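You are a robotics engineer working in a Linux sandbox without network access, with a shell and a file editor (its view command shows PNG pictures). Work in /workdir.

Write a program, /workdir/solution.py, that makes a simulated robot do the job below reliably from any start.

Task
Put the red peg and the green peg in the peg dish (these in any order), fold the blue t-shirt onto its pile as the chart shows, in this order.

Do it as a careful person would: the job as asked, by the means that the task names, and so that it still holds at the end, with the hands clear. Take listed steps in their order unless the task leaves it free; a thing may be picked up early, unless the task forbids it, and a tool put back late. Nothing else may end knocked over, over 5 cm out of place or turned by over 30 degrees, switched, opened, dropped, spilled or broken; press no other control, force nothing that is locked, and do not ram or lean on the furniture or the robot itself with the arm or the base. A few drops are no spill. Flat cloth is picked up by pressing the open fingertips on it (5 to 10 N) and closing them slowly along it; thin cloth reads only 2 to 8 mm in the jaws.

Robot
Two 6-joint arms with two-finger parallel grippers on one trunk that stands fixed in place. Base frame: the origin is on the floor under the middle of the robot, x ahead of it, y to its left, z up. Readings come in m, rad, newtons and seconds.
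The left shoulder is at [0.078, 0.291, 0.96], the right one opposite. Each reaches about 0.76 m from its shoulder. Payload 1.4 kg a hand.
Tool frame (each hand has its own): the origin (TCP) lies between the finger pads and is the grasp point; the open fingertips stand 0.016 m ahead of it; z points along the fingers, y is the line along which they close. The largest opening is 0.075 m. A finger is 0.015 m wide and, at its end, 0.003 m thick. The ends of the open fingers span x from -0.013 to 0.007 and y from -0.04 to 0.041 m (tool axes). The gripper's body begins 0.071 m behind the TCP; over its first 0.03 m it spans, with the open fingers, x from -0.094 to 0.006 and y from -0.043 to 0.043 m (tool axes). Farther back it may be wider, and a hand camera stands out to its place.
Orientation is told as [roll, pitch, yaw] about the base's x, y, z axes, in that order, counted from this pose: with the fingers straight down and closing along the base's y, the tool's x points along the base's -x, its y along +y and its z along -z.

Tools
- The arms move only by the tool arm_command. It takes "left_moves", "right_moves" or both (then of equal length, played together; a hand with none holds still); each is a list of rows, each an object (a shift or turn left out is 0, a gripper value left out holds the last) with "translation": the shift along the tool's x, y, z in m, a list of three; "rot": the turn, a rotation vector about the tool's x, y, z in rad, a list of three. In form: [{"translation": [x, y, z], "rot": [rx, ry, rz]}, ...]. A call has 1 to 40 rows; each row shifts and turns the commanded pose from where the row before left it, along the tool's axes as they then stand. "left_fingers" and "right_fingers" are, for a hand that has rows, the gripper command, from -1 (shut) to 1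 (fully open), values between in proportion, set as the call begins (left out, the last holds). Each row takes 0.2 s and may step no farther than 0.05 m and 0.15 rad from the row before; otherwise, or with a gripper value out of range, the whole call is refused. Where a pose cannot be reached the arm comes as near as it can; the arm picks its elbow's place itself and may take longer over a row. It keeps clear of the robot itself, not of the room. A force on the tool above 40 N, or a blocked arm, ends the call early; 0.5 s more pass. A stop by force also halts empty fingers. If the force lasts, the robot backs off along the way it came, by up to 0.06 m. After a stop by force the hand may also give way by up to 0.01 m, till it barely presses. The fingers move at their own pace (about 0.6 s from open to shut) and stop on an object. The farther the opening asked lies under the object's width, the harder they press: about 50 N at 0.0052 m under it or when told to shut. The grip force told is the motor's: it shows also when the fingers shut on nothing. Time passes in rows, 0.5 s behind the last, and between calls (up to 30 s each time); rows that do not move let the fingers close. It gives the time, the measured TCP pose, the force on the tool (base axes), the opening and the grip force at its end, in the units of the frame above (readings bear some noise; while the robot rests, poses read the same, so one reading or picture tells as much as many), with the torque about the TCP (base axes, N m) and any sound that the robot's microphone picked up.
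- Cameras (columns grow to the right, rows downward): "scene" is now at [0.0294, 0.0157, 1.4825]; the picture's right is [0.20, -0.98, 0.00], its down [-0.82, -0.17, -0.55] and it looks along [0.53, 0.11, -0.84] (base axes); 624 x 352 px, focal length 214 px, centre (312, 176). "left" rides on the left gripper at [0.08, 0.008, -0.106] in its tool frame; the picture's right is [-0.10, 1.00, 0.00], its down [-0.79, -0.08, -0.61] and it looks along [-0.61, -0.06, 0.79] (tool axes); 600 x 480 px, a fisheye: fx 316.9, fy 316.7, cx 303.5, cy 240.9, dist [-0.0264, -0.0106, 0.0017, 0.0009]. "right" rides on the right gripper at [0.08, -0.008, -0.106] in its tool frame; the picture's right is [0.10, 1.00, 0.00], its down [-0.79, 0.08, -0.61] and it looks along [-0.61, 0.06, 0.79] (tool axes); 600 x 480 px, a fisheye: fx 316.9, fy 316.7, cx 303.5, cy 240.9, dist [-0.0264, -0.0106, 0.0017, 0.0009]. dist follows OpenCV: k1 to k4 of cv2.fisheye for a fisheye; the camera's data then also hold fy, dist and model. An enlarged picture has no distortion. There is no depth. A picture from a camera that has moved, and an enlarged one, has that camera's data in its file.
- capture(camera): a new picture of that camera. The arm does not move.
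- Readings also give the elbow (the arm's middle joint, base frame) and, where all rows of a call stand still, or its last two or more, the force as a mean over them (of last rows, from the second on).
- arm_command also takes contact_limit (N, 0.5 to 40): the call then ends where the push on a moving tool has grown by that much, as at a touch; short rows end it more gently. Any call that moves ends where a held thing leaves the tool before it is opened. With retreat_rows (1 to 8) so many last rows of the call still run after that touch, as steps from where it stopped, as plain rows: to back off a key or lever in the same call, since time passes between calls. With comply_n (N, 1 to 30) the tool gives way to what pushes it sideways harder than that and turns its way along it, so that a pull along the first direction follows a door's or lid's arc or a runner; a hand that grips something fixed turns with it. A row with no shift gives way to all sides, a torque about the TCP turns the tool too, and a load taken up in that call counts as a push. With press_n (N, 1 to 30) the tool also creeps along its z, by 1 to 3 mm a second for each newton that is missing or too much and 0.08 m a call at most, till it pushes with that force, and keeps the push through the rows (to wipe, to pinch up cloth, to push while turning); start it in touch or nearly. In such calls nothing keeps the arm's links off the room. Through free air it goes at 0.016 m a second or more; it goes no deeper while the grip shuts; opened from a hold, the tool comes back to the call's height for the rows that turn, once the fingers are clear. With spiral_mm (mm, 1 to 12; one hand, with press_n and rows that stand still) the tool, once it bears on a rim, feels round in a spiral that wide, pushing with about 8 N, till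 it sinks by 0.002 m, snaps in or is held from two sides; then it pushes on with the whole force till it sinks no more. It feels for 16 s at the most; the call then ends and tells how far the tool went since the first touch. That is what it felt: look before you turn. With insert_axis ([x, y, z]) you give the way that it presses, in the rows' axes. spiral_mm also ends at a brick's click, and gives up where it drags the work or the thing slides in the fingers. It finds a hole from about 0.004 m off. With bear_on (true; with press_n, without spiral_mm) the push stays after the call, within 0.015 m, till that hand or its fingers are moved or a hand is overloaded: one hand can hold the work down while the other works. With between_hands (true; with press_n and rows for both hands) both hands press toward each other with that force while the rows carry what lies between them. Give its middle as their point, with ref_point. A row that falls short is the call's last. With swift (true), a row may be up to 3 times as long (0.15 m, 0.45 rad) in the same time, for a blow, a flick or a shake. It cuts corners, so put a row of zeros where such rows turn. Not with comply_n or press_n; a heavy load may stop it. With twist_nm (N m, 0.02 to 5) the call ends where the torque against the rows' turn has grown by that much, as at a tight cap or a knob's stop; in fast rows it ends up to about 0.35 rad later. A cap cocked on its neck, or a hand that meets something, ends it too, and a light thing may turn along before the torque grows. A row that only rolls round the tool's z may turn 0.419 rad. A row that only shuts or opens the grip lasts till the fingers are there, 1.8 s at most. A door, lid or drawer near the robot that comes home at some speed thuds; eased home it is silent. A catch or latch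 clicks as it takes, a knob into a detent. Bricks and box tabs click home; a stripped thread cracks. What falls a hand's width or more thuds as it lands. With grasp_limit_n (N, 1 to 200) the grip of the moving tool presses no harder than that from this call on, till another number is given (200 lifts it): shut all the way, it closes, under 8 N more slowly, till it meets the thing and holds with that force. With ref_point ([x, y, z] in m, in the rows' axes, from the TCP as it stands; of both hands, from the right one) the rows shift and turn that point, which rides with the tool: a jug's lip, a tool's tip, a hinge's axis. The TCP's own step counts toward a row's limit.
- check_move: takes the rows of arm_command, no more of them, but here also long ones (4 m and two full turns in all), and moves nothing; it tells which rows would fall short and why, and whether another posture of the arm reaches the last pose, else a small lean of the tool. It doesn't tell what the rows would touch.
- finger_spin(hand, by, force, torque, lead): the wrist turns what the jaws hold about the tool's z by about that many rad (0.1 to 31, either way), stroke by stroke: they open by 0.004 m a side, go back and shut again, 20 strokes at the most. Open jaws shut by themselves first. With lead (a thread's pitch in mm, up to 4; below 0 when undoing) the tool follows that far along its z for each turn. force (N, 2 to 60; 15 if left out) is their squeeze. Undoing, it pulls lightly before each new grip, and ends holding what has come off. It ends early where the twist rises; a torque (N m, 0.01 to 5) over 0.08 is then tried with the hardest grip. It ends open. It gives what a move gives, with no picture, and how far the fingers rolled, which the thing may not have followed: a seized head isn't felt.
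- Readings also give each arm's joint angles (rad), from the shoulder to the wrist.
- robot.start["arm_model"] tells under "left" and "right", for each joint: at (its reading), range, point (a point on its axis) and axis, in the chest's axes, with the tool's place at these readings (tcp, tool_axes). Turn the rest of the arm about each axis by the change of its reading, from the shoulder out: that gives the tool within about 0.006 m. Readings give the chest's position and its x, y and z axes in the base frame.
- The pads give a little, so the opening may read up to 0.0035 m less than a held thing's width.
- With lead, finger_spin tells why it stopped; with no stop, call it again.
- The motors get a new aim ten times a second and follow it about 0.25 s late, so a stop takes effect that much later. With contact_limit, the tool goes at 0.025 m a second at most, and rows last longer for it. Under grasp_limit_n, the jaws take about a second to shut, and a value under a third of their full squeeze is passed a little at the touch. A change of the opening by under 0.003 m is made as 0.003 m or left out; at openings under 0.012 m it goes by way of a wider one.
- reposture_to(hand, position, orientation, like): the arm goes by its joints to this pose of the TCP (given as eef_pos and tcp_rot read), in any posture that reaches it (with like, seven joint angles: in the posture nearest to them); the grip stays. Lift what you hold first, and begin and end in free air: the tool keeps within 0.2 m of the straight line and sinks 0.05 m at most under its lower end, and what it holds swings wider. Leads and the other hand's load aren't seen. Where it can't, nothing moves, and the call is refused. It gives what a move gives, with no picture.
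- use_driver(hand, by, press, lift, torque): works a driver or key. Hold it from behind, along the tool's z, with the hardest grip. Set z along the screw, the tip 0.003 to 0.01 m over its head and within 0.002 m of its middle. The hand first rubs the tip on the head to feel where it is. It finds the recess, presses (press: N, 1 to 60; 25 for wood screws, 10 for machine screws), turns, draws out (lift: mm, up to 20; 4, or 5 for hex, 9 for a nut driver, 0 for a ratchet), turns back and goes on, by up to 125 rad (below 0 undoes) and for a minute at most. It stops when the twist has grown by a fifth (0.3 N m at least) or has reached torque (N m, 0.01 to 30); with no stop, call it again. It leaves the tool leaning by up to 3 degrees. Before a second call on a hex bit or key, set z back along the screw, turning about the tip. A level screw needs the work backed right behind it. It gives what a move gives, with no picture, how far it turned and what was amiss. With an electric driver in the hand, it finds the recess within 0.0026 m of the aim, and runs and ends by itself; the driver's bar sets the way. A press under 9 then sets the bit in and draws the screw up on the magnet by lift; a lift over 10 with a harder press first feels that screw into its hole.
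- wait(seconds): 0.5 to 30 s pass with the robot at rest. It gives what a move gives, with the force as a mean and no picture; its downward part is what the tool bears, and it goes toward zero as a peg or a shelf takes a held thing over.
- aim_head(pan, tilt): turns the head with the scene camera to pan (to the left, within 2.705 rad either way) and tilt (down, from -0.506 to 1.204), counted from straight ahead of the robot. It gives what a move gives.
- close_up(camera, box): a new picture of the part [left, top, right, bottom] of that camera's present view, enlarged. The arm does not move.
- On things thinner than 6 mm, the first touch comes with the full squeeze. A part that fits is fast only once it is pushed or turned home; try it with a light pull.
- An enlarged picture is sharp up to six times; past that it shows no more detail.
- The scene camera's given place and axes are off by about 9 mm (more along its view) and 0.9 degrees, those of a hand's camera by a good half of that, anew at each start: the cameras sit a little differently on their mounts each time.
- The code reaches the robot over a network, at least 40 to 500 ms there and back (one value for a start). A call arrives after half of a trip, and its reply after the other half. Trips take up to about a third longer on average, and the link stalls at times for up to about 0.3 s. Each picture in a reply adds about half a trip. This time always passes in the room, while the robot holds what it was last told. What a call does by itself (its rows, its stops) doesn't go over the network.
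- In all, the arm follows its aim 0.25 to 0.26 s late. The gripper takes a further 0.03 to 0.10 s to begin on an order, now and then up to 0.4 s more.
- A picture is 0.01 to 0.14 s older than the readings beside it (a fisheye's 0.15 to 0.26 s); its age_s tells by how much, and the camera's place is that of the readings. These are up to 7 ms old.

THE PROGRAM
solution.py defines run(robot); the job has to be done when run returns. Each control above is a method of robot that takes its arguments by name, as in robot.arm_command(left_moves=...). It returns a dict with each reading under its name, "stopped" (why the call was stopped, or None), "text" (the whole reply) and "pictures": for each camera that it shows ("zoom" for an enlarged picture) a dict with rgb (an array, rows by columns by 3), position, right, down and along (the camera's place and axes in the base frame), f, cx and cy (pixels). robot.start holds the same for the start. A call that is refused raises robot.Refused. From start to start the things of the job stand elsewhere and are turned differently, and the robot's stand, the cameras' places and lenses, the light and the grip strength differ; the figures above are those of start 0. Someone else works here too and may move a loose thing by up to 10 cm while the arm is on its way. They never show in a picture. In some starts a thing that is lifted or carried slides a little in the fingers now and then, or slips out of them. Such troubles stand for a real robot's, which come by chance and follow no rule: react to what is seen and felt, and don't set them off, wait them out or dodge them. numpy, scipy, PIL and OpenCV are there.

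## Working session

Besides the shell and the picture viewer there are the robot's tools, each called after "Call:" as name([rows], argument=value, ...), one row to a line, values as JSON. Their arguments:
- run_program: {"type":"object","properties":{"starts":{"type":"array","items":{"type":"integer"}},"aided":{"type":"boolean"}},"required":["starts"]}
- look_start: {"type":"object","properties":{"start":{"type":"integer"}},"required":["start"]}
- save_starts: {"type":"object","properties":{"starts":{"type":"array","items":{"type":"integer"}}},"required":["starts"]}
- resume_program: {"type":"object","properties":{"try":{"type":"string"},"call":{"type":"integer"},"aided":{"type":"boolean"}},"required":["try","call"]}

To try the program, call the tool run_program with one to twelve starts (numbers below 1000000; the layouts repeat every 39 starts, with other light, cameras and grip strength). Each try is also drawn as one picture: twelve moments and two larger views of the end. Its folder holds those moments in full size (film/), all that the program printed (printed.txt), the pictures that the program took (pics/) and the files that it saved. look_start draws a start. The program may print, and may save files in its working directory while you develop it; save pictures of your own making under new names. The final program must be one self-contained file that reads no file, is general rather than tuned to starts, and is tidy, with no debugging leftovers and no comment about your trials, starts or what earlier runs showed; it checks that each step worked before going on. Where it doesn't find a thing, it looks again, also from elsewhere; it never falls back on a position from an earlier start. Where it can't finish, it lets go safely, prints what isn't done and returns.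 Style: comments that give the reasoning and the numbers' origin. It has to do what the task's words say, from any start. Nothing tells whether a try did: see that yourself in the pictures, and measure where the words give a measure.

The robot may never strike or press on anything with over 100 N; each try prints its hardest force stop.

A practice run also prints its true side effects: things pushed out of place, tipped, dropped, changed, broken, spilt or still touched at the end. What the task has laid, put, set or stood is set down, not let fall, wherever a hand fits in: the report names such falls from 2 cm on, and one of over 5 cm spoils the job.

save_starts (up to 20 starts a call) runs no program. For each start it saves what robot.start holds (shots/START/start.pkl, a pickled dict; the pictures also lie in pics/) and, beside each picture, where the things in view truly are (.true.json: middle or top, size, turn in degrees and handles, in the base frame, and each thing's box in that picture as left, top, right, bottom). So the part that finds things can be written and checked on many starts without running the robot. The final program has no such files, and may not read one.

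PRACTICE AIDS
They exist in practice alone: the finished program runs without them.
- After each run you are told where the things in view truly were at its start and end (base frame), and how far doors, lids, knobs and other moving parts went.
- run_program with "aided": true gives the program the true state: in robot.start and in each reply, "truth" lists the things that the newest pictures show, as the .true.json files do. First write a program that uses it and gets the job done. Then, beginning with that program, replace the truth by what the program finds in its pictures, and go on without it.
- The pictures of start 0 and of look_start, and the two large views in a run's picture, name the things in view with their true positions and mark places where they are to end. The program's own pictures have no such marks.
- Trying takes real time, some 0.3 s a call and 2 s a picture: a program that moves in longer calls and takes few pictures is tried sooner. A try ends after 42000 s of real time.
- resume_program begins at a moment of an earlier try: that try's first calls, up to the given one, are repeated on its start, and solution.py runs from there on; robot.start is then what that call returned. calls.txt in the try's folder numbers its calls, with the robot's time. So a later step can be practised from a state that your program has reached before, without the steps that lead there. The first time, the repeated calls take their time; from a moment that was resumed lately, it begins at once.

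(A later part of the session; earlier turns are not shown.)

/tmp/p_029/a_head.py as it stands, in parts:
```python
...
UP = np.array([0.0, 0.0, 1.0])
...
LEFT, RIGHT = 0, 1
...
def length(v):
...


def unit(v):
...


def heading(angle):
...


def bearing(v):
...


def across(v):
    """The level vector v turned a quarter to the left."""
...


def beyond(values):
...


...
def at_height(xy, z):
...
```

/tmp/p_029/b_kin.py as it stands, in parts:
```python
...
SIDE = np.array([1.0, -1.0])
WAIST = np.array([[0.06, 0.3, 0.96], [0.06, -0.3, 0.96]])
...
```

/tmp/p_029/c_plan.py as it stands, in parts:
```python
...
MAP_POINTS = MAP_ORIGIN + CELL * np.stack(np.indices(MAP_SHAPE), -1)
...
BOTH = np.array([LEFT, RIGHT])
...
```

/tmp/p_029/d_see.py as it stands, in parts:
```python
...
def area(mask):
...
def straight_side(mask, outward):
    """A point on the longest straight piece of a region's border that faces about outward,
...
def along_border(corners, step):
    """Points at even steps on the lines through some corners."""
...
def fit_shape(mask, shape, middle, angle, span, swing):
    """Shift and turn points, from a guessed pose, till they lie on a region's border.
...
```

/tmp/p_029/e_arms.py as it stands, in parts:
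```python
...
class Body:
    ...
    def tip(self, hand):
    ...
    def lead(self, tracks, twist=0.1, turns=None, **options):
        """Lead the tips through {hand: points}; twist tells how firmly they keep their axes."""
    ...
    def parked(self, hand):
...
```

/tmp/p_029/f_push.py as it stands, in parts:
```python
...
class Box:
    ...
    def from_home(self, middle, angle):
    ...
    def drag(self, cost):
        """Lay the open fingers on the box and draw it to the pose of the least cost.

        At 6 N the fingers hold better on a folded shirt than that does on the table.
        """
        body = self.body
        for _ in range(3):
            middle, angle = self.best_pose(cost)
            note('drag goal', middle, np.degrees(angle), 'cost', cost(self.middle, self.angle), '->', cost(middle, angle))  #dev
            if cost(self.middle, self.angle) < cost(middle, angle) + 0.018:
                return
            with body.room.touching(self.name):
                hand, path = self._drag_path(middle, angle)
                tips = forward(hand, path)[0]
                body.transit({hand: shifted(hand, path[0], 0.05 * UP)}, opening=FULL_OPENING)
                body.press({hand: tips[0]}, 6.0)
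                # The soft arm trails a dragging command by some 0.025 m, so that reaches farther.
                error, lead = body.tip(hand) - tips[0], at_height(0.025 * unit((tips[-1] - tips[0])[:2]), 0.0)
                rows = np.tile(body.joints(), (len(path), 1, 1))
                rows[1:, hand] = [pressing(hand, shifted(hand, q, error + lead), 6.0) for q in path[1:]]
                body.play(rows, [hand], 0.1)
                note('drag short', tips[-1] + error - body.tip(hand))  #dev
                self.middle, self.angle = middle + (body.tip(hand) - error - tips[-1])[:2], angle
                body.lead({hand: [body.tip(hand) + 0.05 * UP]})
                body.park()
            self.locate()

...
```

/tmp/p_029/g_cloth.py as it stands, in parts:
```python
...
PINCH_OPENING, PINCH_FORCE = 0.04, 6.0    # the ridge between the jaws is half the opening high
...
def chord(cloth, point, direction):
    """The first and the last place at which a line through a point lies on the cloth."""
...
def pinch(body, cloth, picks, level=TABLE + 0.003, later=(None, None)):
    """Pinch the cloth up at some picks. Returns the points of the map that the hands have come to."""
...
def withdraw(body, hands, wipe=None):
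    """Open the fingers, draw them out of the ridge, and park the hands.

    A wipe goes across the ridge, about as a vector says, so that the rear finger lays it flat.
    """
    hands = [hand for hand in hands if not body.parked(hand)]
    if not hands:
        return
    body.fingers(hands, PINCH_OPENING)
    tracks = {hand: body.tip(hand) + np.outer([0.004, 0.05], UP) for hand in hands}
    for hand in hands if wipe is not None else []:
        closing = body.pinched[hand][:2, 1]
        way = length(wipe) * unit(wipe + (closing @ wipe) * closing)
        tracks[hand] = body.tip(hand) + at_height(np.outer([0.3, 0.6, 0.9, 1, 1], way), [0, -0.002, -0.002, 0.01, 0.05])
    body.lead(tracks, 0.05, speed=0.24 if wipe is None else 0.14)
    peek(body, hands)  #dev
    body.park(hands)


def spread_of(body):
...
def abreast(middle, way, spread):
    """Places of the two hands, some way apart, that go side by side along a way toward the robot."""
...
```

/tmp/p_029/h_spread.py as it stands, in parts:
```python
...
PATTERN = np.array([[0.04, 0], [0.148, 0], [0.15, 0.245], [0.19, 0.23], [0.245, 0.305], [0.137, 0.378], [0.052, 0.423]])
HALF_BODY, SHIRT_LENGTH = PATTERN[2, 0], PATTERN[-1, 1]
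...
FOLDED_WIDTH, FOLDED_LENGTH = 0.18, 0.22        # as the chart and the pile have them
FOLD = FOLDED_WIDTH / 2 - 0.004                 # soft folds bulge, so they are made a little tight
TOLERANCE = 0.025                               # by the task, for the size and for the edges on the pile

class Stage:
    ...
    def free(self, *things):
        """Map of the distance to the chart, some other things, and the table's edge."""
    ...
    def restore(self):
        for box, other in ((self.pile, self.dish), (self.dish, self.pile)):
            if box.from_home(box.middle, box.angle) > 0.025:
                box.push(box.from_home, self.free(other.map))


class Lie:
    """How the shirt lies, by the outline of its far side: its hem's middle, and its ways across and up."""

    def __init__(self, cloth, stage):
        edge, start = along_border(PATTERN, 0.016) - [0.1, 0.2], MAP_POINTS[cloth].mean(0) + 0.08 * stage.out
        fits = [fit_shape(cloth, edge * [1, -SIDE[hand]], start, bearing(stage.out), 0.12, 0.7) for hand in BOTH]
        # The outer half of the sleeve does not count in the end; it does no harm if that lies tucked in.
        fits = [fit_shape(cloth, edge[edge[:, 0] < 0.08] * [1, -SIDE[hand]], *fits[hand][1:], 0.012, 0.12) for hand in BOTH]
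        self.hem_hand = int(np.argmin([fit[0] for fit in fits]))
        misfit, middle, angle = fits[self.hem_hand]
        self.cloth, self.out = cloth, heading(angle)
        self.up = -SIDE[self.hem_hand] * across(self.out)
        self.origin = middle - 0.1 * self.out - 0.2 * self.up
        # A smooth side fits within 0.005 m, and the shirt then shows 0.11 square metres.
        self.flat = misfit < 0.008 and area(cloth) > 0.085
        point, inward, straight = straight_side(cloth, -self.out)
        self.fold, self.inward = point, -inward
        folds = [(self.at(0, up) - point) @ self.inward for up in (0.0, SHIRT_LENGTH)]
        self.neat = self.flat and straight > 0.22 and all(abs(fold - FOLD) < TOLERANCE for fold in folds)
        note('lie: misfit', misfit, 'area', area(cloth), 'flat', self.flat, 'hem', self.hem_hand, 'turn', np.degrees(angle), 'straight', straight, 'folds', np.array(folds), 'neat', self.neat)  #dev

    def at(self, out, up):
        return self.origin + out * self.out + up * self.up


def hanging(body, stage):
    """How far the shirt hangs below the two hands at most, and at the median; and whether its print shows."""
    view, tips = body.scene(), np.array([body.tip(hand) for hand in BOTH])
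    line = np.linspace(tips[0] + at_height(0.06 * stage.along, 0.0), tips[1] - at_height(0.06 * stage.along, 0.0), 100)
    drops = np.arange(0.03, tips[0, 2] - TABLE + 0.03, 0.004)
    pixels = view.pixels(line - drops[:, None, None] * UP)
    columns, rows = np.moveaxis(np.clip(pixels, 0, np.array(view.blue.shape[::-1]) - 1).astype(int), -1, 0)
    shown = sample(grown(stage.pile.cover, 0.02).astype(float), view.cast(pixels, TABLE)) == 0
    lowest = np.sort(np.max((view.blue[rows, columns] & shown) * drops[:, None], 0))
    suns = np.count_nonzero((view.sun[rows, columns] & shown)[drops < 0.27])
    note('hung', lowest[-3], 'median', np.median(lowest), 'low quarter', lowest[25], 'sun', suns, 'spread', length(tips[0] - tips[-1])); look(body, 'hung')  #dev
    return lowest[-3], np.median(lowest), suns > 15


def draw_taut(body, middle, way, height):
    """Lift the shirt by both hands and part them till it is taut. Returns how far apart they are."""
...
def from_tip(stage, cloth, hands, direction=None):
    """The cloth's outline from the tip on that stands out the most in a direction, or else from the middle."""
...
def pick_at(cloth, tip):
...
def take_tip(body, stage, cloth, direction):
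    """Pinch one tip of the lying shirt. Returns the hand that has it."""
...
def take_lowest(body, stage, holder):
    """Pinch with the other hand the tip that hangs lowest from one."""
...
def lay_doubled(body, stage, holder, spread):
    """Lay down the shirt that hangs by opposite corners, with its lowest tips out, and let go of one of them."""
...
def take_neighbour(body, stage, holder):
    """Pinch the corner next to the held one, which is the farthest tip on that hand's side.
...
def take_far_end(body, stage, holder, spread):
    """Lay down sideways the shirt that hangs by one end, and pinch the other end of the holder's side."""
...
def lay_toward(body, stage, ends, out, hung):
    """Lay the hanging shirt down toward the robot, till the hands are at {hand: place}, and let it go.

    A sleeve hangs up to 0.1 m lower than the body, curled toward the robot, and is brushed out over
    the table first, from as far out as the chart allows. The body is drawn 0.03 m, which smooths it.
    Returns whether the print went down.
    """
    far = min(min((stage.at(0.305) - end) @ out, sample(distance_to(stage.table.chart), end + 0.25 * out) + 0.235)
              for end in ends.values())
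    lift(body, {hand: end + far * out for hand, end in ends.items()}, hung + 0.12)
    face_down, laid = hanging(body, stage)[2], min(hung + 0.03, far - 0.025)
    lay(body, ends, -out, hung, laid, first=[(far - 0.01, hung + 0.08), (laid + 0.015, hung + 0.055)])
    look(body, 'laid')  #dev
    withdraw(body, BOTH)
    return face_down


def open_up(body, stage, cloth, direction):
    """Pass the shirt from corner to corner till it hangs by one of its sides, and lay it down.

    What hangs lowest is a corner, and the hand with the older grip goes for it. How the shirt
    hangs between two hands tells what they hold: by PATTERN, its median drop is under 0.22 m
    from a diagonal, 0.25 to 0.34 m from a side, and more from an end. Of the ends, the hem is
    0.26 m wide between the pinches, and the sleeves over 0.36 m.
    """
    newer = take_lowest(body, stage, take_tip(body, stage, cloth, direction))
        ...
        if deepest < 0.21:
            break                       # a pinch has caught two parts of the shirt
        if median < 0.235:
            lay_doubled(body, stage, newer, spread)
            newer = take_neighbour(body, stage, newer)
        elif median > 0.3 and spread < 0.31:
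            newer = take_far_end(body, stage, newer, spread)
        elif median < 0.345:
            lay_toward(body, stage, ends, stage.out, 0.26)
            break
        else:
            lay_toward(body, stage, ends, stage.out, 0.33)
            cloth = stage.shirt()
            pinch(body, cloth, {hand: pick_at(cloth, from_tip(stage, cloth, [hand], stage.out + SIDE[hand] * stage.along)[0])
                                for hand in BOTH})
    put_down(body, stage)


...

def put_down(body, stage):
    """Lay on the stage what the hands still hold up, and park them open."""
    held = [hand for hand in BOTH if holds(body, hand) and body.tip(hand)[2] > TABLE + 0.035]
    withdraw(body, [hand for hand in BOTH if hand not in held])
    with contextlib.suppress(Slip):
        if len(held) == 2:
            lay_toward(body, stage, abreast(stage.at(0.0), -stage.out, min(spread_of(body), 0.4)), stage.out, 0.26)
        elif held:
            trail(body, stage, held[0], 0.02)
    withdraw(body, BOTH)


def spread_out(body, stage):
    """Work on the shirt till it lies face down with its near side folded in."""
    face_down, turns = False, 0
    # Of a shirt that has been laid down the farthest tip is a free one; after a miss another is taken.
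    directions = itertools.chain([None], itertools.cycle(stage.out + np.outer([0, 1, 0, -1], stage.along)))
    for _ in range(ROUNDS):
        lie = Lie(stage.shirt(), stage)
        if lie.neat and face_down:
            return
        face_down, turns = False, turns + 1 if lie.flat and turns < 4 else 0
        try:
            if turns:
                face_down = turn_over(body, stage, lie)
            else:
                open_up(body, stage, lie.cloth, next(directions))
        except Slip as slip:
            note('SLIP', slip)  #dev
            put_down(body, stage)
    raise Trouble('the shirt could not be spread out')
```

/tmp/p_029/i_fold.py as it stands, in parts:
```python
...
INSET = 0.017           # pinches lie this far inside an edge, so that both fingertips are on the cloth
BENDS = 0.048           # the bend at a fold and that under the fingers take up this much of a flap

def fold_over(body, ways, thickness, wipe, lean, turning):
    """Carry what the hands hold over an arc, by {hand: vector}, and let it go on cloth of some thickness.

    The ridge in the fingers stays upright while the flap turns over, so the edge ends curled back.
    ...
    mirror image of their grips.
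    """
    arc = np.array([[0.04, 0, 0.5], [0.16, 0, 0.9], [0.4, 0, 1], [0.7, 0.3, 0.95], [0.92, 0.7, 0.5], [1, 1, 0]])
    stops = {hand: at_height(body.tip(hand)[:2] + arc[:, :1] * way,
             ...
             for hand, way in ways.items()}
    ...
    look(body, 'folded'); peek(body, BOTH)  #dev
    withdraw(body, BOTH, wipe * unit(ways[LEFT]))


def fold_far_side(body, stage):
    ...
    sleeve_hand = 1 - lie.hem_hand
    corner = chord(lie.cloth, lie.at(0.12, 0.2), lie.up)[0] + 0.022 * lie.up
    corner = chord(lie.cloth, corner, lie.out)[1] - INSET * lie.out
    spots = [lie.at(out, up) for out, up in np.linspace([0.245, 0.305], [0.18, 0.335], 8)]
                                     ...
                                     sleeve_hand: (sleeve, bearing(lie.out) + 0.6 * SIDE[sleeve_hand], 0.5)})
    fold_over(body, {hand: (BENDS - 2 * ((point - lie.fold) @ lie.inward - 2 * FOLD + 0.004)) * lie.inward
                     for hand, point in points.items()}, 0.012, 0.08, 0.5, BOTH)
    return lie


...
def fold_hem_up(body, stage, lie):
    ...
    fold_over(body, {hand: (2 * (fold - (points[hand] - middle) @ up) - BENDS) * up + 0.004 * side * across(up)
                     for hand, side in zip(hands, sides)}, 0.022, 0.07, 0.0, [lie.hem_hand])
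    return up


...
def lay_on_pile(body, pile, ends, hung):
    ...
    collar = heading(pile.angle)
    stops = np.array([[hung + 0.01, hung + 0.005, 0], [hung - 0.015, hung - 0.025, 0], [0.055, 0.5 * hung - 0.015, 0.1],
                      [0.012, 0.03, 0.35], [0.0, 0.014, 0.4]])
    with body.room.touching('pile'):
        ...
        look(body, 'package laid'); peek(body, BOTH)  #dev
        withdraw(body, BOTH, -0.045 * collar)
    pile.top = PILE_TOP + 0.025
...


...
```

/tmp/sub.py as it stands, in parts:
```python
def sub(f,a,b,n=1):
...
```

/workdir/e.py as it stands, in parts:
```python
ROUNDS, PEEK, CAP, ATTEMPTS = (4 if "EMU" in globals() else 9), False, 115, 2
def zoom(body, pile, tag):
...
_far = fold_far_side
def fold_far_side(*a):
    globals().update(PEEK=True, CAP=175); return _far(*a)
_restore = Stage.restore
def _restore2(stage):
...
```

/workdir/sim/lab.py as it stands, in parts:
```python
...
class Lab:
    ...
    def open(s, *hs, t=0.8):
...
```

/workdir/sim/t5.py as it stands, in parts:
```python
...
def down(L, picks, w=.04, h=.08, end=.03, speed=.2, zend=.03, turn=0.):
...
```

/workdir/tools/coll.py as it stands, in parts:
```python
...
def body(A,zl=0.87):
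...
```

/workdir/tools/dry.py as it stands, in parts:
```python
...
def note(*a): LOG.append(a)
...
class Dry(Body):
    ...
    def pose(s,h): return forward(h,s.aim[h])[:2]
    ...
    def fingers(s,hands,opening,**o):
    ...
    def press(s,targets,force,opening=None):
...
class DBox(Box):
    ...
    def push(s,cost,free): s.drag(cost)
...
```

View /workdir/view/a.png

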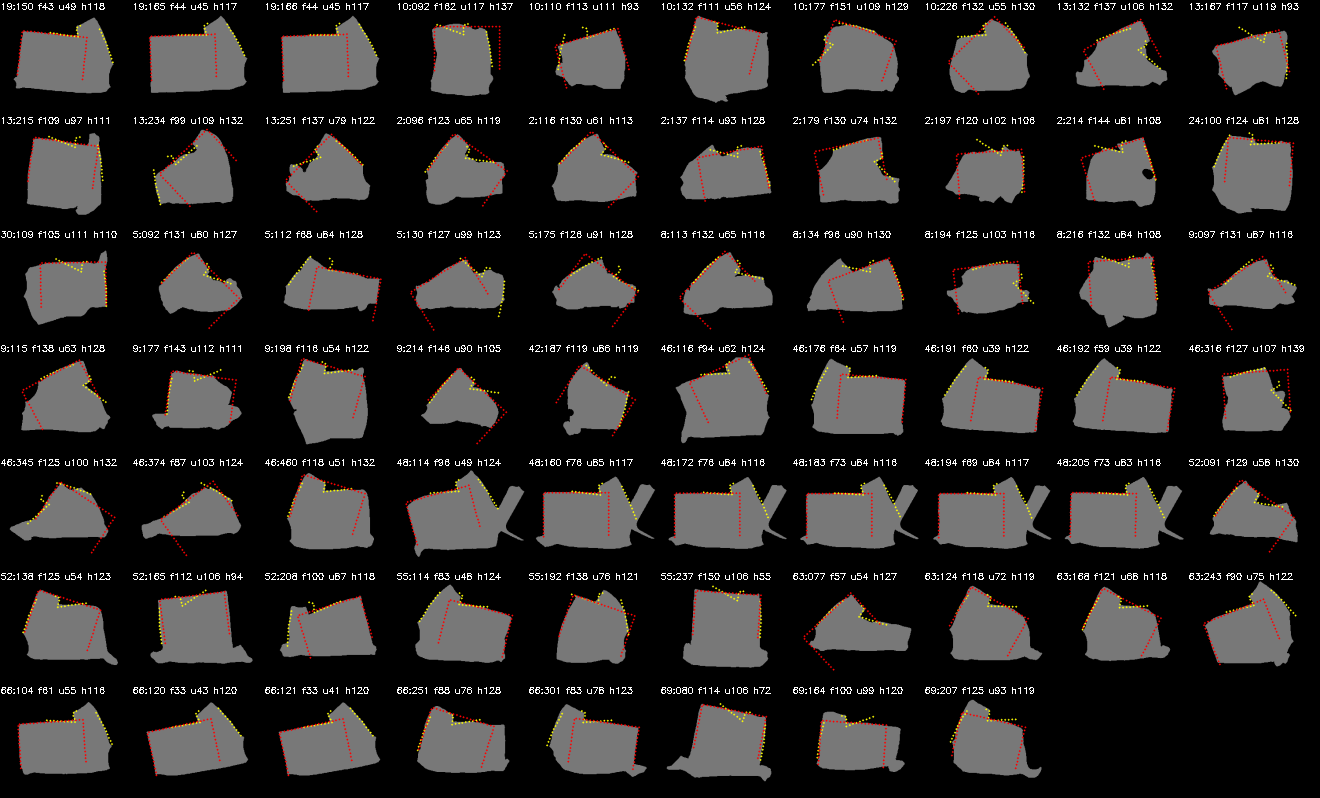

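```bash
cd /workdir && cat /tmp/sub.py && cat > /tmp/ed.py <<'E'
from sub import sub
# ---- withdraw
sub('p/g_cloth.py','''    """Open the fingers, draw them out of the ridge, and park the hands.

    A wipe goes across the ridge, about as a vector says, so that the rear finger lays it flat.
    """
    hands = [hand for hand in hands if not body.parked(hand)]
    if not hands:
        return
    body.fingers(hands, PINCH_OPENING)
    tracks = {hand: body.tip(hand) + np.outer([0.004, 0.05], UP) for hand in hands}
    for hand in hands if wipe is not None else []:
        closing = body.pinched[hand][:2, 1]
        way = length(wipe) * unit(wipe + (closing @ wipe) * closing)
        tracks[hand] = body.tip(hand) + at_height(np.outer([0.3, 0.6, 0.9, 1, 1], way), [0, -0.002, -0.002, 0.01, 0.05])
    body.lead(tracks, 0.05, speed=0.24 if wipe is None else 0.14)
''','''    """Open the fingers, draw them off the ridge along their own line, and park the hands.

    Or else they wipe across the ridge by a vector, so that the rear finger lays it flat.
    """
    hands = [hand for hand in hands if not body.parked(hand)]
    if not hands:
        return
    body.fingers(hands, 0.03)
    tracks = {hand: body.tip(hand) + (np.outer([0.01, 0.03, 0.055], unit(0.3 * UP - body.pose(hand)[1][:, 2])) if wipe is None else
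                                      at_height(np.outer([0.3, 0.6, 0.9, 1, 1], wipe), [0, 0, 0, 0.01, 0.05]))
              for hand in hands}
    body.lead(tracks, 0.05, speed=0.2 if wipe is None else 0.14)
''')
# ---- Lie
s=open('p/h_spread.py').read()
a=s.index('class Lie:'); b=s.index('def hanging(')
s=s[:a]+'''class Lie:
    """How the shirt lies, by the outline of its far side: its hem's middle, and its ways across and up."""

    def __init__(self, cloth, stage):
        start = MAP_POINTS[cloth].mean(0) + 0.08 * stage.out, bearing(stage.out)
        edge = along_border(PATTERN, 0.016) - [0.1, 0.2]
        # Shoulder and armpit tell best how it lies; the hem's corner or the cuff may be tucked under.
        upper, inner = edge[(edge[:, 0] < 0.11) & (edge[:, 1] > -0.1)], edge[edge[:, 0] < 0.08]
        fits = [fit_shape(cloth, upper * [1, -SIDE[hand]], *start, 0.12, 0.4) for hand in BOTH]
        self.hem_hand = int(np.argmin([fit[0] for fit in fits]))
        rough, middle, angle = fits[self.hem_hand]
        whole = fit_shape(cloth, inner * [1, -SIDE[self.hem_hand]], middle, angle, 0.012, 0.12)
        # A smooth side fits within 0.005 m, and any other outline within some 0.012 m.
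        self.smooth = whole[0] < 0.0085
        middle, angle = whole[1:] if self.smooth else (middle, angle)
        self.cloth, self.out = cloth, heading(angle)
        self.up = -SIDE[self.hem_hand] * across(self.out)
        self.origin = middle - 0.1 * self.out - 0.2 * self.up
        self.sideways = (self.smooth or rough < 0.0095) and area(cloth) > 0.06
        hem = along_border(np.array([[-0.1, 1], [0.1, 1], [0.1, -1], [-0.1, -1]]) * [1, HALF_BODY], 0.016)
        self.hem_far = not self.sideways and area(cloth) > 0.09 and fit_shape(cloth, hem, *start, 0.12, 0.6)[0] < 0.0105
        point, inward, straight = straight_side(cloth, -self.out)
        self.fold, self.inward = point, -inward
        folds = np.array([(self.at(0, up) - point) @ self.inward for up in (0.0, SHIRT_LENGTH)])
        self.neat = self.smooth and area(cloth) > 0.085 and straight > 0.22 and np.all(np.abs(folds - FOLD) < TOLERANCE)
        note('lie: misfit', rough, whole[0], 'sideways' if self.sideways else 'hem far' if self.hem_far else 'mess', 'area', area(cloth), 'hem', self.hem_hand, 'turn', np.degrees(angle), 'straight', straight, 'folds', folds, 'neat', self.neat)  #dev

    def at(self, out, up):
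        return self.origin + out * self.out + up * self.up


'''+s[b:]
a=s.index('def open_up('); b=s.index('def put_down(')
s=s[:a]+'''def open_up(body, stage, newer):
    """Pass the shirt from corner to corner till it hangs by one of its sides, and lay it down.

    Both hands hold it, and the one with the older grip goes for the next corner. How the shirt
    hangs tells what they hold: by PATTERN, its median drop is under 0.22 m from a diagonal,
    0.25 to 0.34 m from a side, and more from the hem, which is 0.26 m wide between the pinches.
    """
    for _ in range(4):
        spread = draw_taut(body, stage.at(0.16), -stage.out, 0.48)
        deepest, median, _ = hanging(body, stage)
        note('ROUND', 'diagonal' if median < 0.235 else 'end' if median > 0.3 and spread < 0.31 else 'side', 'newer', newer)  #dev
        if deepest < 0.21:
            break                       # a pinch has caught two parts of the shirt
        if median < 0.235:
            lay_doubled(body, stage, newer, spread)
            newer = take_neighbour(body, stage, newer)
        elif median > 0.3 and spread < 0.31:
            newer = take_far_end(body, stage, newer, spread)
        else:
            lay_toward(body, stage, abreast(stage.at(max(stage.near, -0.085)), -stage.out, spread), stage.out, 0.26)
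    		    
    put_down(body, stage)


def take_hem(body, stage, cloth):
    """Pinch both corners of a hem that lies on the far side. Returns the hand that is to keep its grip."""
    pinch(body, cloth, {hand: pick_at(cloth, from_tip(stage, cloth, [hand], stage.out + SIDE[hand] * stage.along)[0])
                        for hand in BOTH})
    return int(length(body.tip(LEFT) - WAIST[LEFT]) > length(body.tip(RIGHT) - WAIST[RIGHT]))


def turn_over(body, stage, lie):
    """Lift the shirt by the line on which its far side is to be folded, and lay it down toward the robot.

    That turns it over, with that side and its sleeve folded in on top, and what lay creased on the
    near side falls open. Returns whether it then lies face down.
    """
    # The ridge in the fingers falls outward by some 0.015 m when it is let go. Where the shirt lies
    # narrow its near side covers that line, so then it is only taken by its edge.
    line = FOLD - 0.015 if area(lie.cloth) > 0.078 else HALF_BODY - 0.025
    hem, shoulder = chord(lie.cloth, lie.at(line, 0.2), lie.up) + np.outer([0.018, -0.022], lie.up)
    side = (chord(lie.cloth, hem + 0.01 * lie.up, lie.out)[1] - hem) @ lie.out
    hem += np.clip(side - (HALF_BODY - line), -0.02, 0.02) * lie.out
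    pinch(body, lie.cloth, {lie.hem_hand: (hem, bearing(lie.out), 0.4), 1 - lie.hem_hand: (shoulder, bearing(lie.out), 0.4)})
    # The shoulders need the most reach later on, so it is laid as far toward the hem's side as
    # leaves the near hem corner within reach of the other hand.
    shifts = SIDE[lie.hem_hand] * np.linspace(-0.06, 0.03, 10)
    corners = stage.at(-0.075, shifts[:, None] + 0.18 * SIDE[lie.hem_hand])
    shift = shifts[np.argmin(np.abs(length(corners - WAIST[1 - lie.hem_hand, :2]) - 0.56))]
    # The shoulders lie a little farther out, which leaves both hands room there when the hem comes up.
    out = heading(bearing(stage.out) + 0.07 * SIDE[lie.hem_hand])
    ends = abreast(stage.at(-0.078, shift), -out, spread_of(body) + 0.012)
    return lay_toward(body, stage, ends, out, min(HALF_BODY + line + 0.006, 0.26))


'''.replace('''stage.out, 0.26)
    		    
''','''stage.out, 0.26)
            break
''')+s[b:]
open('p/h_spread.py','w').write(s)
sub('p/h_spread.py','''turns + 1 if lie.flat and turns < 4 else 0''','''turns + 1 if lie.sideways and turns < 5 else 0''')
sub('p/h_spread.py','''            else:
                open_up(body, stage, lie.cloth, next(directions))
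''','''            elif lie.hem_far:
                open_up(body, stage, take_hem(body, stage, lie.cloth))
            else:
                open_up(body, stage, take_lowest(body, stage, take_tip(body, stage, lie.cloth, next(directions))))
''')
sub('p/h_spread.py','''FOLD = FOLDED_WIDTH / 2 - 0.004                 # soft folds bulge, so they are made a little tight
''','''FOLD = FOLDED_WIDTH / 2 + 0.007                 # of the near side; this leaves the far side more to fold in
''')
# ---- folds
sub('p/i_fold.py','''def fold_over(body, ways, thickness, wipe, lean, turning):''','''def fold_over(body, ways, thickness, lean, turning):''')
sub('p/i_fold.py','''[[0.04, 0, 0.5], [0.16, 0, 0.9], [0.4, 0, 1], [0.7, 0.3, 0.95], [0.92, 0.7, 0.5], [1, 1, 0]]''','''[[0.08, 0, 0.4], [0.24, 0, 0.8], [0.5, 0, 1], [0.77, 0.3, 0.9], [0.96, 0.7, 0.45], [1, 1, 0]]''')
sub('p/i_fold.py','''    withdraw(body, BOTH, wipe * unit(ways[LEFT]))
''','')
sub('p/i_fold.py','''"""Carry what the hands hold over an arc, by {hand: vector}, and let it go on cloth of some thickness.''','''"""Carry what the hands hold over an arc, by {hand: vector}, onto cloth of some thickness.''')
sub('p/i_fold.py','''[0] + 0.022 * lie.up
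    corner = chord''','''[0] + 0.028 * lie.up
    corner = chord''')
sub('p/i_fold.py','''    fold_over(body, {hand: (BENDS - 2 * ((point - lie.fold) @ lie.inward - 2 * FOLD + 0.004)) * lie.inward
                     for hand, point in points.items()}, 0.012, 0.08, 0.5, BOTH)
    return lie''','''    # Soft folds bulge, most at the shoulder, so they are made tight. A flap of less than 0.078 m springs open.
    widths = {lie.hem_hand: min(FOLDED_WIDTH - 0.008, (corner - lie.fold) @ lie.inward + INSET - 0.078), sleeve_hand: FOLDED_WIDTH - 0.02}
    note('far fold: widths', widths, 'points', {hand: (point - lie.fold) @ lie.inward for hand, point in points.items()})  #dev
    fold_over(body, {hand: (BENDS - 2 * ((point - lie.fold) @ lie.inward - widths[hand])) * lie.inward
                     for hand, point in points.items()}, 0.018, 0.85, BOTH)
    withdraw(body, BOTH)
    return lie''')
sub('p/i_fold.py','''0.022, 0.07, 0.0, [lie.hem_hand])
''','''0.022, 0.0, [lie.hem_hand])
    withdraw(body, BOTH, 0.06 * up)
''')
sub('p/i_fold.py','''[0.055, 0.5 * hung - 0.015, 0.1],
                      [0.012, 0.03, 0.35], [0.0, 0.014, 0.4]])''','''[0.055, 0.5 * hung - 0.015, 0.3],
                      [0.012, 0.035, 0.7], [0.0, 0.02, 0.8]])''')
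sub('p/i_fold.py','''withdraw(body, BOTH, -0.045 * collar)''','''withdraw(body, BOTH)''')
# ---- drag
sub('p/f_push.py','''At 6 N the fingers hold better on a folded shirt than that does on the table.''','''At 13 N the folded shirts hold better on each other than on the table.''')
sub('p/f_push.py','body.press({hand: tips[0]}, 6.0)','body.press({hand: tips[0]}, 13.0)')
sub('p/f_push.py','by some 0.025 m, so','by some 0.035 m, so')
sub('p/f_push.py','at_height(0.025 * unit((tips[-1]','at_height(0.035 * unit((tips[-1]')
sub('p/f_push.py','error + lead), 6.0)','error + lead), 13.0)')
E
PYTHONPATH=/tmp python /tmp/ed.py; grep -n "FOLD\b" p/*.py | grep -v FOLDED; sed -n '/^def open_up/,/^def take_hem/p' p/h_spread.py; cat tools/dry.py; grep -h -A3 "drag hand" runs/029*/log.txt | head -20; grep -h "drag short\|drag goal" runs/029*/log.txt
```

```text
def sub(f,a,b,n=1):
    f='/workdir/'+f
    s=open(f).read(); assert a in s,(f,a); open(f,'w').write(s.replace(a,b) if n==0 else s.replace(a,b,n))
p/h_spread.py:105:        self.neat = self.smooth and area(cloth) > 0.085 and straight > 0.22 and np.all(np.abs(folds - FOLD) < TOLERANCE)
p/h_spread.py:283:    line = FOLD - 0.015 if area(lie.cloth) > 0.078 else HALF_BODY - 0.025
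def open_up(body, stage, newer):
    """Pass the shirt from corner to corner till it hangs by one of its sides, and lay it down.

    Both hands hold it, and the one with the older grip goes for the next corner. How the shirt
    hangs tells what they hold: by PATTERN, its median drop is under 0.22 m from a diagonal,
    0.25 to 0.34 m from a side, and more from the hem, which is 0.26 m wide between the pinches.
    """
    for _ in range(4):
        spread = draw_taut(body, stage.at(0.16), -stage.out, 0.48)
        deepest, median, _ = hanging(body, stage)
        note('ROUND', 'diagonal' if median < 0.235 else 'end' if median > 0.3 and spread < 0.31 else 'side', 'newer', newer)  #dev
        if deepest < 0.21:
            break                       # a pinch has caught two parts of the shirt
        if median < 0.235:
            lay_doubled(body, stage, newer, spread)
            newer = take_neighbour(body, stage, newer)
        elif median > 0.3 and spread < 0.31:
            newer = take_far_end(body, stage, newer, spread)
        else:
            lay_toward(body, stage, abreast(stage.at(max(stage.near, -0.085)), -stage.out, spread), stage.out, 0.26)
            break
    put_down(body, stage)


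def take_hem(body, stage, cloth):
# kinematics only: the folding steps on ideal cloth maps
import sys,pickle,types; sys.path.insert(0,'/workdir/tools'); import prog, numpy as np
G={}; prog.use(G,'y'); globals().update({k:v for k,v in G.items() if not k.startswith('__')})
LOG=[]
def note(*a): LOG.append(a)
for k in ('look','tell','peek'): G[k]=lambda *a,**k:None
G['note']=note; G['seen_shift']=lambda *a:np.zeros(2)
LAY=pickle.load(open('/workdir/sim/layouts.pkl','rb'))
class Dry(Body):
    def __init__(s):
        s.room=Room(); s.aim=PARK.copy(); s.offsets=([np.zeros(2)],[np.zeros(2)]); s.pinched=[DOWN,DOWN]; s.w=[0.075,0.075]; s.paths=[]
    def pose(s,h): return forward(h,s.aim[h])[:2]
    def joints(s): return s.aim.copy()
    def opening(s,h): return s.w[h] or 0.004
    def force(s,h): return np.array([0,0,6.0])
    def play(s,path,hands,speed=0,opening=None,**o):
        s.paths.append(np.array(path)); 
        for h in hands: s.aim[h]=path[-1][h]
        return True
    def fingers(s,hands,opening,**o):
        for h in hands: s.w[h]=opening
    def press(s,targets,force,opening=None):
        s.lead({h:p+np.outer([0.025,0.012,0],UP) for h,p in targets.items()})
    def hand_view(s,h): return None
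    def scene(s,r=None): return None
def rect(m,a,size): return polygon(placed(CORNERS*size,np.array(m[:2],float),a))
class DBox(Box):
    def locate(s):
        s.map=s.cover=rect(s.middle,s.angle,s.size); s.body.room.put(s.name,s.map,s.top)
    def drag(s,cost):
        s.middle,s.angle=s.best_pose(cost); note('drag',s.middle,np.degrees(s.angle),float(cost(s.middle,s.angle))); s.locate()
    def push(s,cost,free): s.drag(cost)
def world(n):
    L=LAY[n]; b=Dry(); t=types.SimpleNamespace(); a,d=L['front']; t.depth=MAP_POINTS@heading(a)-d; c=L['chart']
    t.chart=rect(np.array(c[:2])+0.05*heading(c[2]),c[2],np.array([0.12,0.42])); b.room.put('chart',t.chart,TABLE+0.27)
    t.dish=rect(L['dish'],L['dish'][2],DISH_SIZE); G['Box']=DBox
    G['find_pile']=lambda b,t:DBox(b,'pile',None,PILE_SIZE,PILE_TOP,np.array(L['pile'][:2]),wrap(L['pile'][2]+np.pi/2))
    st=Stage(b,t); st.shirt=lambda h=0:st.cloth; st.cloth=np.zeros(MAP_SHAPE,bool); st.clear(); return b,st
def shape(st,hem_hand,skew,pts,shift=0.0):
    out=heading(bearing(st.out)+skew); up=-SIDE[hem_hand]*across(out); o=st.at(shift+0.008,min(0.03,np.sqrt(0.56**2-(st.middle[0]-0.135)**2)-0.48)*SIDE[hem_hand])-0.197*up
    return polygon([o+a*out+b*up for a,b in pts])
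HALF=[tuple(p) for p in PATTERN]+[(0,0.40),(-0.052,0.423),(-0.091,0.40),(-0.091,0)]
STRIP=[(0.091,0),(0.091,0.40),(0.052,0.423),(0,0.40),(-0.052,0.423),(-0.091,0.40),(-0.091,0)]
PACK=[(0.091,0.205),(0.091,0.42),(-0.091,0.42),(-0.091,0.205)]
def step(b,f):
    LOG.clear(); b.aim=PARK.copy()
    b.refusal=''
    try: f(); r=''
    except Trouble as e: r=str(e)
    fl=[a[1] for a in LOG if 'fault' in a[0]]
    gp=[a[1] for a in LOG if a[0]=='pair gap']; hv=[(round(a[4]),round(a[6],2)) for a in LOG if a[0]=='hover']
    mg=min((arm_gaps(*np.moveaxis(forward(BOTH,p)[2],1,0)).min() for p in b.paths),default=0); b.paths.clear()
    return ' '.join(f'{1000*x:.0f}' if x>0.009 else '.' for x in fl)+' gap '+' '.join(f'{1000*x:.0f}' for x in gp)+f' min {1000*mg:.0f} '+str(hv[-2:])+r
def run(n,hem,skew,which='tfhp'):
    skew=skew*SIDE[hem]
    b,st=world(n); G['hanging']=lambda *a:(0.3,0.3,True); out=[]
    lie=Lie(shape(st,hem,skew,HALF),st)
    if 't' in which: out.append(step(b,lambda:turn_over(b,st,lie)))
    st.cloth=lie.cloth
    if 'f' in which: out.append(step(b,lambda:fold_far_side(b,st)))
    st.cloth=shape(st,hem,skew,STRIP)
    if 'h' in which: out.append(step(b,lambda:fold_hem_up(b,st,lie)))
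    st.cloth=shape(st,hem,skew,PACK)
    if 'p' in which: out.append(step(b,lambda:put_on_pile(b,st,lie.up))); out.append(str([a[1:] for a in LOG if a[0]=='drag']))
    return f'{n} x {st.middle[0]:.2f} y {st.middle[1]:.2f} a {bearing(st.out):.1f} hem {hem} skew {skew}: '+' | '.join(out)
if __name__=='__main__':
    from multiprocessing import Pool
    jobs=[(int(n),h,s,sys.argv[1]) for n in sys.argv[3:] for h in (0,1) for s in eval(sys.argv[2])]
    for r in Pool(2).starmap(run,jobs): print(r)
   # drag hand 1 cost 0.0113
   # transit fault 0.0
 33 t=44.4 cpu 0.4 real 5 arm_command right_moves=5 right_fingers=1.0 swift=True
      r p=[ 0.436 -0.277  0.846] F=[-4.0, 1.1, 0.6] w=0.075
--
   # drag hand 1 cost 0.0034
   # transit fault 0.0
 45 t=65.2 cpu 0.3 real 6 arm_command right_moves=6 right_fingers=1.0 swift=True
      r p=[ 0.418 -0.183  0.845] F=[-5.1, -1.4, -0.6] w=0.075
--
   # drag hand 1 cost 0.0352
   # transit fault 0.0
 33 t=44.1 cpu 0.4 real 6 arm_command right_moves=7 right_fingers=1.0 swift=True
      r p=[ 0.547 -0.238  0.849] F=[-1.2, -0.1, -1.5] w=0.0749
--
   # drag hand 1 cost 0.0111
   # transit fault 0.0
 39 t=67.0 cpu 0.3 real 7 arm_command right_moves=6 right_fingers=1.0 swift=True
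      r p=[ 0.485 -0.241  0.85 ] F=[-6.6, -0.4, -0.7] w=0.0751
   # drag goal [ 0.436 -0.42 ] -27.1916 cost 0.1321 -> 0.028
   # drag short [0.005 0.008 0.002]
   # drag goal [ 0.433 -0.407] -23.6106 cost 0.0328 -> 0.0278
   # drag goal [ 0.416 -0.376] 1.147 cost 0.189 -> 0.038
   # drag short [-0.001  0.012 -0.   ]
   # drag goal [ 0.415 -0.376] -0.2854 cost 0.0385 -> 0.0385
   # drag goal [ 0.544 -0.405] -19.7627 cost 0.1583 -> 0.032
   # drag short [ 0.002  0.005 -0.005]
   # drag goal [ 0.541 -0.399] -16.8979 cost 0.033 -> 0.0329
   # drag goal [ 0.478 -0.414] -22.185 cost 0.1621 -> 0.034
   # drag short [ 0.004  0.009 -0.001]
   # drag goal [ 0.474 -0.409] -22.9012 cost 0.0393 -> 0.0332
```

```bash
cd /workdir && cat > /tmp/ed.py <<'E'
from sub import sub
sub('p/h_spread.py','''    """Pinch both corners of a hem that lies on the far side. Returns the hand that is to keep its grip."""''','''    """Pinch both corners of a hem that lies on the far side."""''')
sub('p/h_spread.py','''    return int(length(body.tip(LEFT) - WAIST[LEFT]) > length(body.tip(RIGHT) - WAIST[RIGHT]))
''','')
sub('p/h_spread.py','''                open_up(body, stage, take_hem(body, stage, lie.cloth))
''','''                take_hem(body, stage, lie.cloth)
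                open_up(body, stage, RIGHT)
''')
sub('p/h_spread.py','''            if box.from_home(box.middle, box.angle) > 0.025:
                box.push(box.from_home, self.free(other.map))''','''            box.push(lambda middle, angle: beyond(box.from_home(middle, angle) - 0.012), self.free(other.map))''')
sub('tools/dry.py','(-0.091,0.40),(-0.091,0)]\nSTRIP','(-0.099,0.40),(-0.099,0)]\nSTRIP')
sub('tools/dry.py','STRIP=[(0.091,0),(0.091,0.40),(0.052,0.423),(0,0.40),(-0.052,0.423),(-0.091,0.40),(-0.091,0)]','STRIP=[(0.08,0),(0.08,0.40),(0.052,0.423),(0,0.40),(-0.052,0.423),(-0.099,0.40),(-0.099,0)]')
sub('tools/dry.py','PACK=[(0.091,0.205),(0.091,0.42),(-0.091,0.42),(-0.091,0.205)]','PACK=[(0.085,0.205),(0.085,0.42),(-0.1,0.42),(-0.1,0.205)]')
sub('tools/dry.py','shift+0.008','shift+0.015')
sub('e.py','ROUNDS, PEEK, CAP, ATTEMPTS = (4 if "EMU" in globals() else 9), False, 115, 2','ROUNDS, PEEK, CAP, ATTEMPTS = (4 if "EMU" in globals() else 10), False, 90, 1')
sub('e.py','''    globals().update(PEEK=True, CAP=175); return _far(*a)
''','''    globals().update(PEEK=True, CAP=140); return _far(*a)
_hem = fold_hem_up
def fold_hem_up(*a):
    globals().update(TOLERANCE=0.07); return _hem(*a)
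''')
E
PYTHONPATH=/tmp python /tmp/ed.py; ./build.sh; time python tools/dry.py tfhp "(0.07,)" 4 11 14 17 20 25 32 36
```

```text
4 x 0.39 y 0.00 a -0.0 hem 0 skew 0.07: . . . . . . gap 155 min 93 [(5, np.float64(0.0)), (-175, np.float64(0.0))] | . . . . . gap 117 min 120 [(5, np.float64(0.0)), (150, np.float64(0.45))] | . . 9 . . gap 25 min 17 [(119, np.float64(0.45)), (50, np.float64(0.15))] | . . . . 11 18 . gap 42 20 min 20 [(55, np.float64(0.3)), (37, np.float64(0.22))] | [(array([ 0.401, -0.326]), np.float64(0.4591559026164656), 0.07926790577331172)]
4 x 0.39 y 0.00 a -0.0 hem 1 skew -0.07: . . . . . . gap 154 min 91 [(175, np.float64(0.0)), (-5, np.float64(0.0))] | . . . . . gap 117 min 120 [(175, np.float64(0.0)), (30, np.float64(0.45))] | . . 13 . . gap 25 min 17 [(61, np.float64(0.45)), (130, np.float64(0.15))] | . . . . . . . gap 23 27 min 18 [(-114, np.float64(0.3)), (51, np.float64(0.3))] | [(array([ 0.401, -0.216]), np.float64(0.4591559026164656), 0.011504412882169671)]
11 x 0.38 y 0.00 a -0.0 hem 0 skew 0.07: . . . . . . gap 155 min 145 [(5, np.float64(0.0)), (-175, np.float64(0.0))] | . . . . . gap 109 min 112 [(5, np.float64(0.0)), (146, np.float64(0.45))] | . . 13 . . gap 24 min 18 [(122, np.float64(0.45)), (53, np.float64(0.15))] | . . . . . . . gap 41 24 min 20 [(75, np.float64(0.45)), (39, np.float64(0.22))] | [(array([ 0.401, -0.324]), np.float64(5.540844097383546), 0.07228180981242428)]
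11 x 0.38 y 0.00 a -0.0 hem 1 skew -0.07: . . . . . . gap 154 min 144 [(175, np.float64(0.0)), (-5, np.float64(0.0))] | . . . . . gap 111 min 114 [(175, np.float64(0.0)), (34, np.float64(0.45))] | . . 10 . . gap 24 min 15 [(58, np.float64(0.45)), (127, np.float64(0.15))] | . . . 22 10 . . gap 26 26 min 16 [(-114, np.float64(0.22)), (51, np.float64(0.3))] | [(array([ 0.411, -0.164]), np.float64(11.27042204869178), 0.0010299999999999994)]
14 x 0.38 y 0.00 a -0.0 hem 0 skew 0.07: . . . . . . gap 155 min 145 [(5, np.float64(0.0)), (-175, np.float64(0.0))] | . . . . . gap 109 min 112 [(5, np.float64(0.0)), (146, np.float64(0.45))] | . . 13 . . gap 24 min 18 [(122, np.float64(0.45)), (53, np.float64(0.15))] | . . . . 9 11 . gap 35 24 min 20 [(75, np.float64(0.45)), (39, np.float64(0.22))] | [(array([ 0.391, -0.318]), np.float64(5.188733853924682), 0.08620303003157298)]
14 x 0.38 y 0.00 a -0.0 hem 1 skew -0.07: . . . . . . gap 154 min 144 [(175, np.float64(0.0)), (-5, np.float64(0.0))] | . . . . . gap 111 min 114 [(175, np.float64(0.0)), (34, np.float64(0.45))] | . . 10 . . gap 24 min 15 [(58, np.float64(0.45)), (127, np.float64(0.15))] | . . . 18 . . . gap 28 22 min 16 [(-107, np.float64(0.23)), (51, np.float64(0.22))] | [(array([ 0.391, -0.218]), np.float64(-0.5408440973835485), 0.02117285549282638)]
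17 x 0.38 y 0.00 a -0.0 hem 0 skew 0.07: . . . . . . gap 155 min 145 [(5, np.float64(0.0)), (-175, np.float64(0.0))] | . . . . . gap 109 min 112 [(5, np.float64(0.0)), (146, np.float64(0.45))] | . . 13 . . gap 24 min 18 [(122, np.float64(0.45)), (53, np.float64(0.15))] | . . . . 9 16 . gap 43 19 min 19 [(62, np.float64(0.45)), (39, np.float64(0.07))] | [(array([ 0.399, -0.32 ]), np.float64(2.3803537269715602), 0.07817764075828904)]
17 x 0.38 y 0.00 a -0.0 hem 1 skew -0.07: . . . . . . gap 154 min 144 [(175, np.float64(0.0)), (-5, np.float64(0.0))] | . . . . . gap 111 min 114 [(175, np.float64(0.0)), (34, np.float64(0.45))] | . . 10 . . gap 24 min 15 [(58, np.float64(0.45)), (127, np.float64(0.15))] | . . . . . . . gap 27 27 min 18 [(-107, np.float64(0.3)), (51, np.float64(0.22))] | [(array([ 0.399, -0.22 ]), np.float64(2.3803537269715602), 0.017282354826475218)]
20 x 0.38 y 0.00 a -0.0 hem 0 skew 0.07: . . . . . . gap 155 min 145 [(5, np.float64(0.0)), (-175, np.float64(0.0))] | . . . . . gap 109 min 112 [(5, np.float64(0.0)), (146, np.float64(0.45))] | . . 13 . . gap 24 min 18 [(122, np.float64(0.45)), (53, np.float64(0.15))] | . . . . . 10 . gap 41 26 min 24 [(69, np.float64(0.45)), (39, np.float64(0.3))] | [(array([ 0.398, -0.325]), np.float64(4.805543832655867), 0.0724235255063655)]
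20 x 0.38 y 0.00 a -0.0 hem 1 skew -0.07: . . . . . . gap 154 min 144 [(175, np.float64(0.0)), (-5, np.float64(0.0))] | . . . . . gap 111 min 114 [(175, np.float64(0.0)), (34, np.float64(0.45))] | . . 10 . . gap 24 min 15 [(58, np.float64(0.45)), (127, np.float64(0.15))] | . . . 11 . . . gap 31 27 min 19 [(-100, np.float64(0.3)), (51, np.float64(0.22))] | [(array([ 0.408, -0.225]), np.float64(4.805543832655867), 0.011749155921680014)]
25 x 0.38 y -0.01 a -0.0 hem 0 skew 0.07: . . . . . . gap 155 min 139 [(5, np.float64(0.0)), (-175, np.float64(0.0))] | . . . . . gap 145 min 146 [(5, np.float64(0.0)), (-9, np.float64(0.38))] | . . 11 . . gap 24 min 18 [(122, np.float64(0.45)), (53, np.float64(0.15))] | . . . . . . . gap 41 26 min 26 [(55, np.float64(0.45)), (37, np.float64(0.0))] | [(array([ 0.409, -0.343]), np.float64(6.999999999999997), 0.0803551414430006)]
25 x 0.38 y -0.01 a -0.0 hem 1 skew -0.07: . . . . . . gap 154 min 144 [(175, np.float64(0.0)), (-5, np.float64(0.0))] | . . . . . gap 129 min 135 [(175, np.float64(0.0)), (-171, np.float64(0.23))] | . . 13 . . gap 24 min 18 [(58, np.float64(0.45)), (124, np.float64(0.07))] | . . . . . . . gap 25 23 min 18 [(-107, np.float64(0.22)), (57, np.float64(0.3))] | [(array([ 0.419, -0.213]), np.float64(6.999999999999997), 0.006708203932499372)]
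32 x 0.38 y 0.02 a -0.0 hem 0 skew 0.07: . . . . . . gap 155 min 140 [(5, np.float64(0.0)), (-175, np.float64(0.0))] |  gap  min 0 []the cloth is out of reach | . . . . . gap 24 min 18 [(122, np.float64(0.45)), (56, np.float64(0.08))] | . . . . 10 11 . gap 38 26 min 26 [(55, np.float64(0.38)), (37, np.float64(0.15))] | [(array([ 0.402, -0.307]), np.float64(2.0000000000000027), 0.05800445204747397)]
32 x 0.38 y 0.02 a -0.0 hem 1 skew -0.07: . . . . . . gap 154 min 138 [(175, np.float64(0.0)), (-5, np.float64(0.0))] | . . . . . gap 156 min 156 [(175, np.float64(0.0)), (-167, np.float64(0.45))] | . . . . . gap 24 min 18 [(58, np.float64(0.45)), (127, np.float64(0.15))] | . . . 12 17 . . gap 33 27 min 16 [(-100, np.float64(0.22)), (51, np.float64(0.23))] | [(array([ 0.402, -0.217]), np.float64(2.0000000000000027), 0.006670832032063166)]
36 x 0.38 y 0.00 a -0.0 hem 0 skew 0.07: . . . . . . gap 155 min 145 [(5, np.float64(0.0)), (-175, np.float64(0.0))] | . . . . . gap 109 min 112 [(5, np.float64(0.0)), (146, np.float64(0.45))] | . . 13 . . gap 24 min 18 [(122, np.float64(0.45)), (53, np.float64(0.15))] | . . . . . 13 . gap 43 24 min 24 [(75, np.float64(0.45)), (39, np.float64(0.3))] | [(array([ 0.396, -0.333]), np.float64(-2.0985796742592675), 0.08291651018228584)]
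36 x 0.38 y 0.00 a -0.0 hem 1 skew -0.07: . . . . . . gap 154 min 144 [(175, np.float64(0.0)), (-5, np.float64(0.0))] | . . . . . gap 111 min 114 [(175, np.float64(0.0)), (34, np.float64(0.45))] | . . 10 . . gap 24 min 15 [(58, np.float64(0.45)), (127, np.float64(0.15))] | . . . 19 45 14 . gap 24 19 min 17 [(-114, np.float64(0.15)), (57, np.float64(0.3))] | [(array([ 0.406, -0.193]), np.float64(-2.0985796742592675), 0.01865027525481656)]
real	0m14.330s
user	0m27.285s
sys	0m0.288s
```

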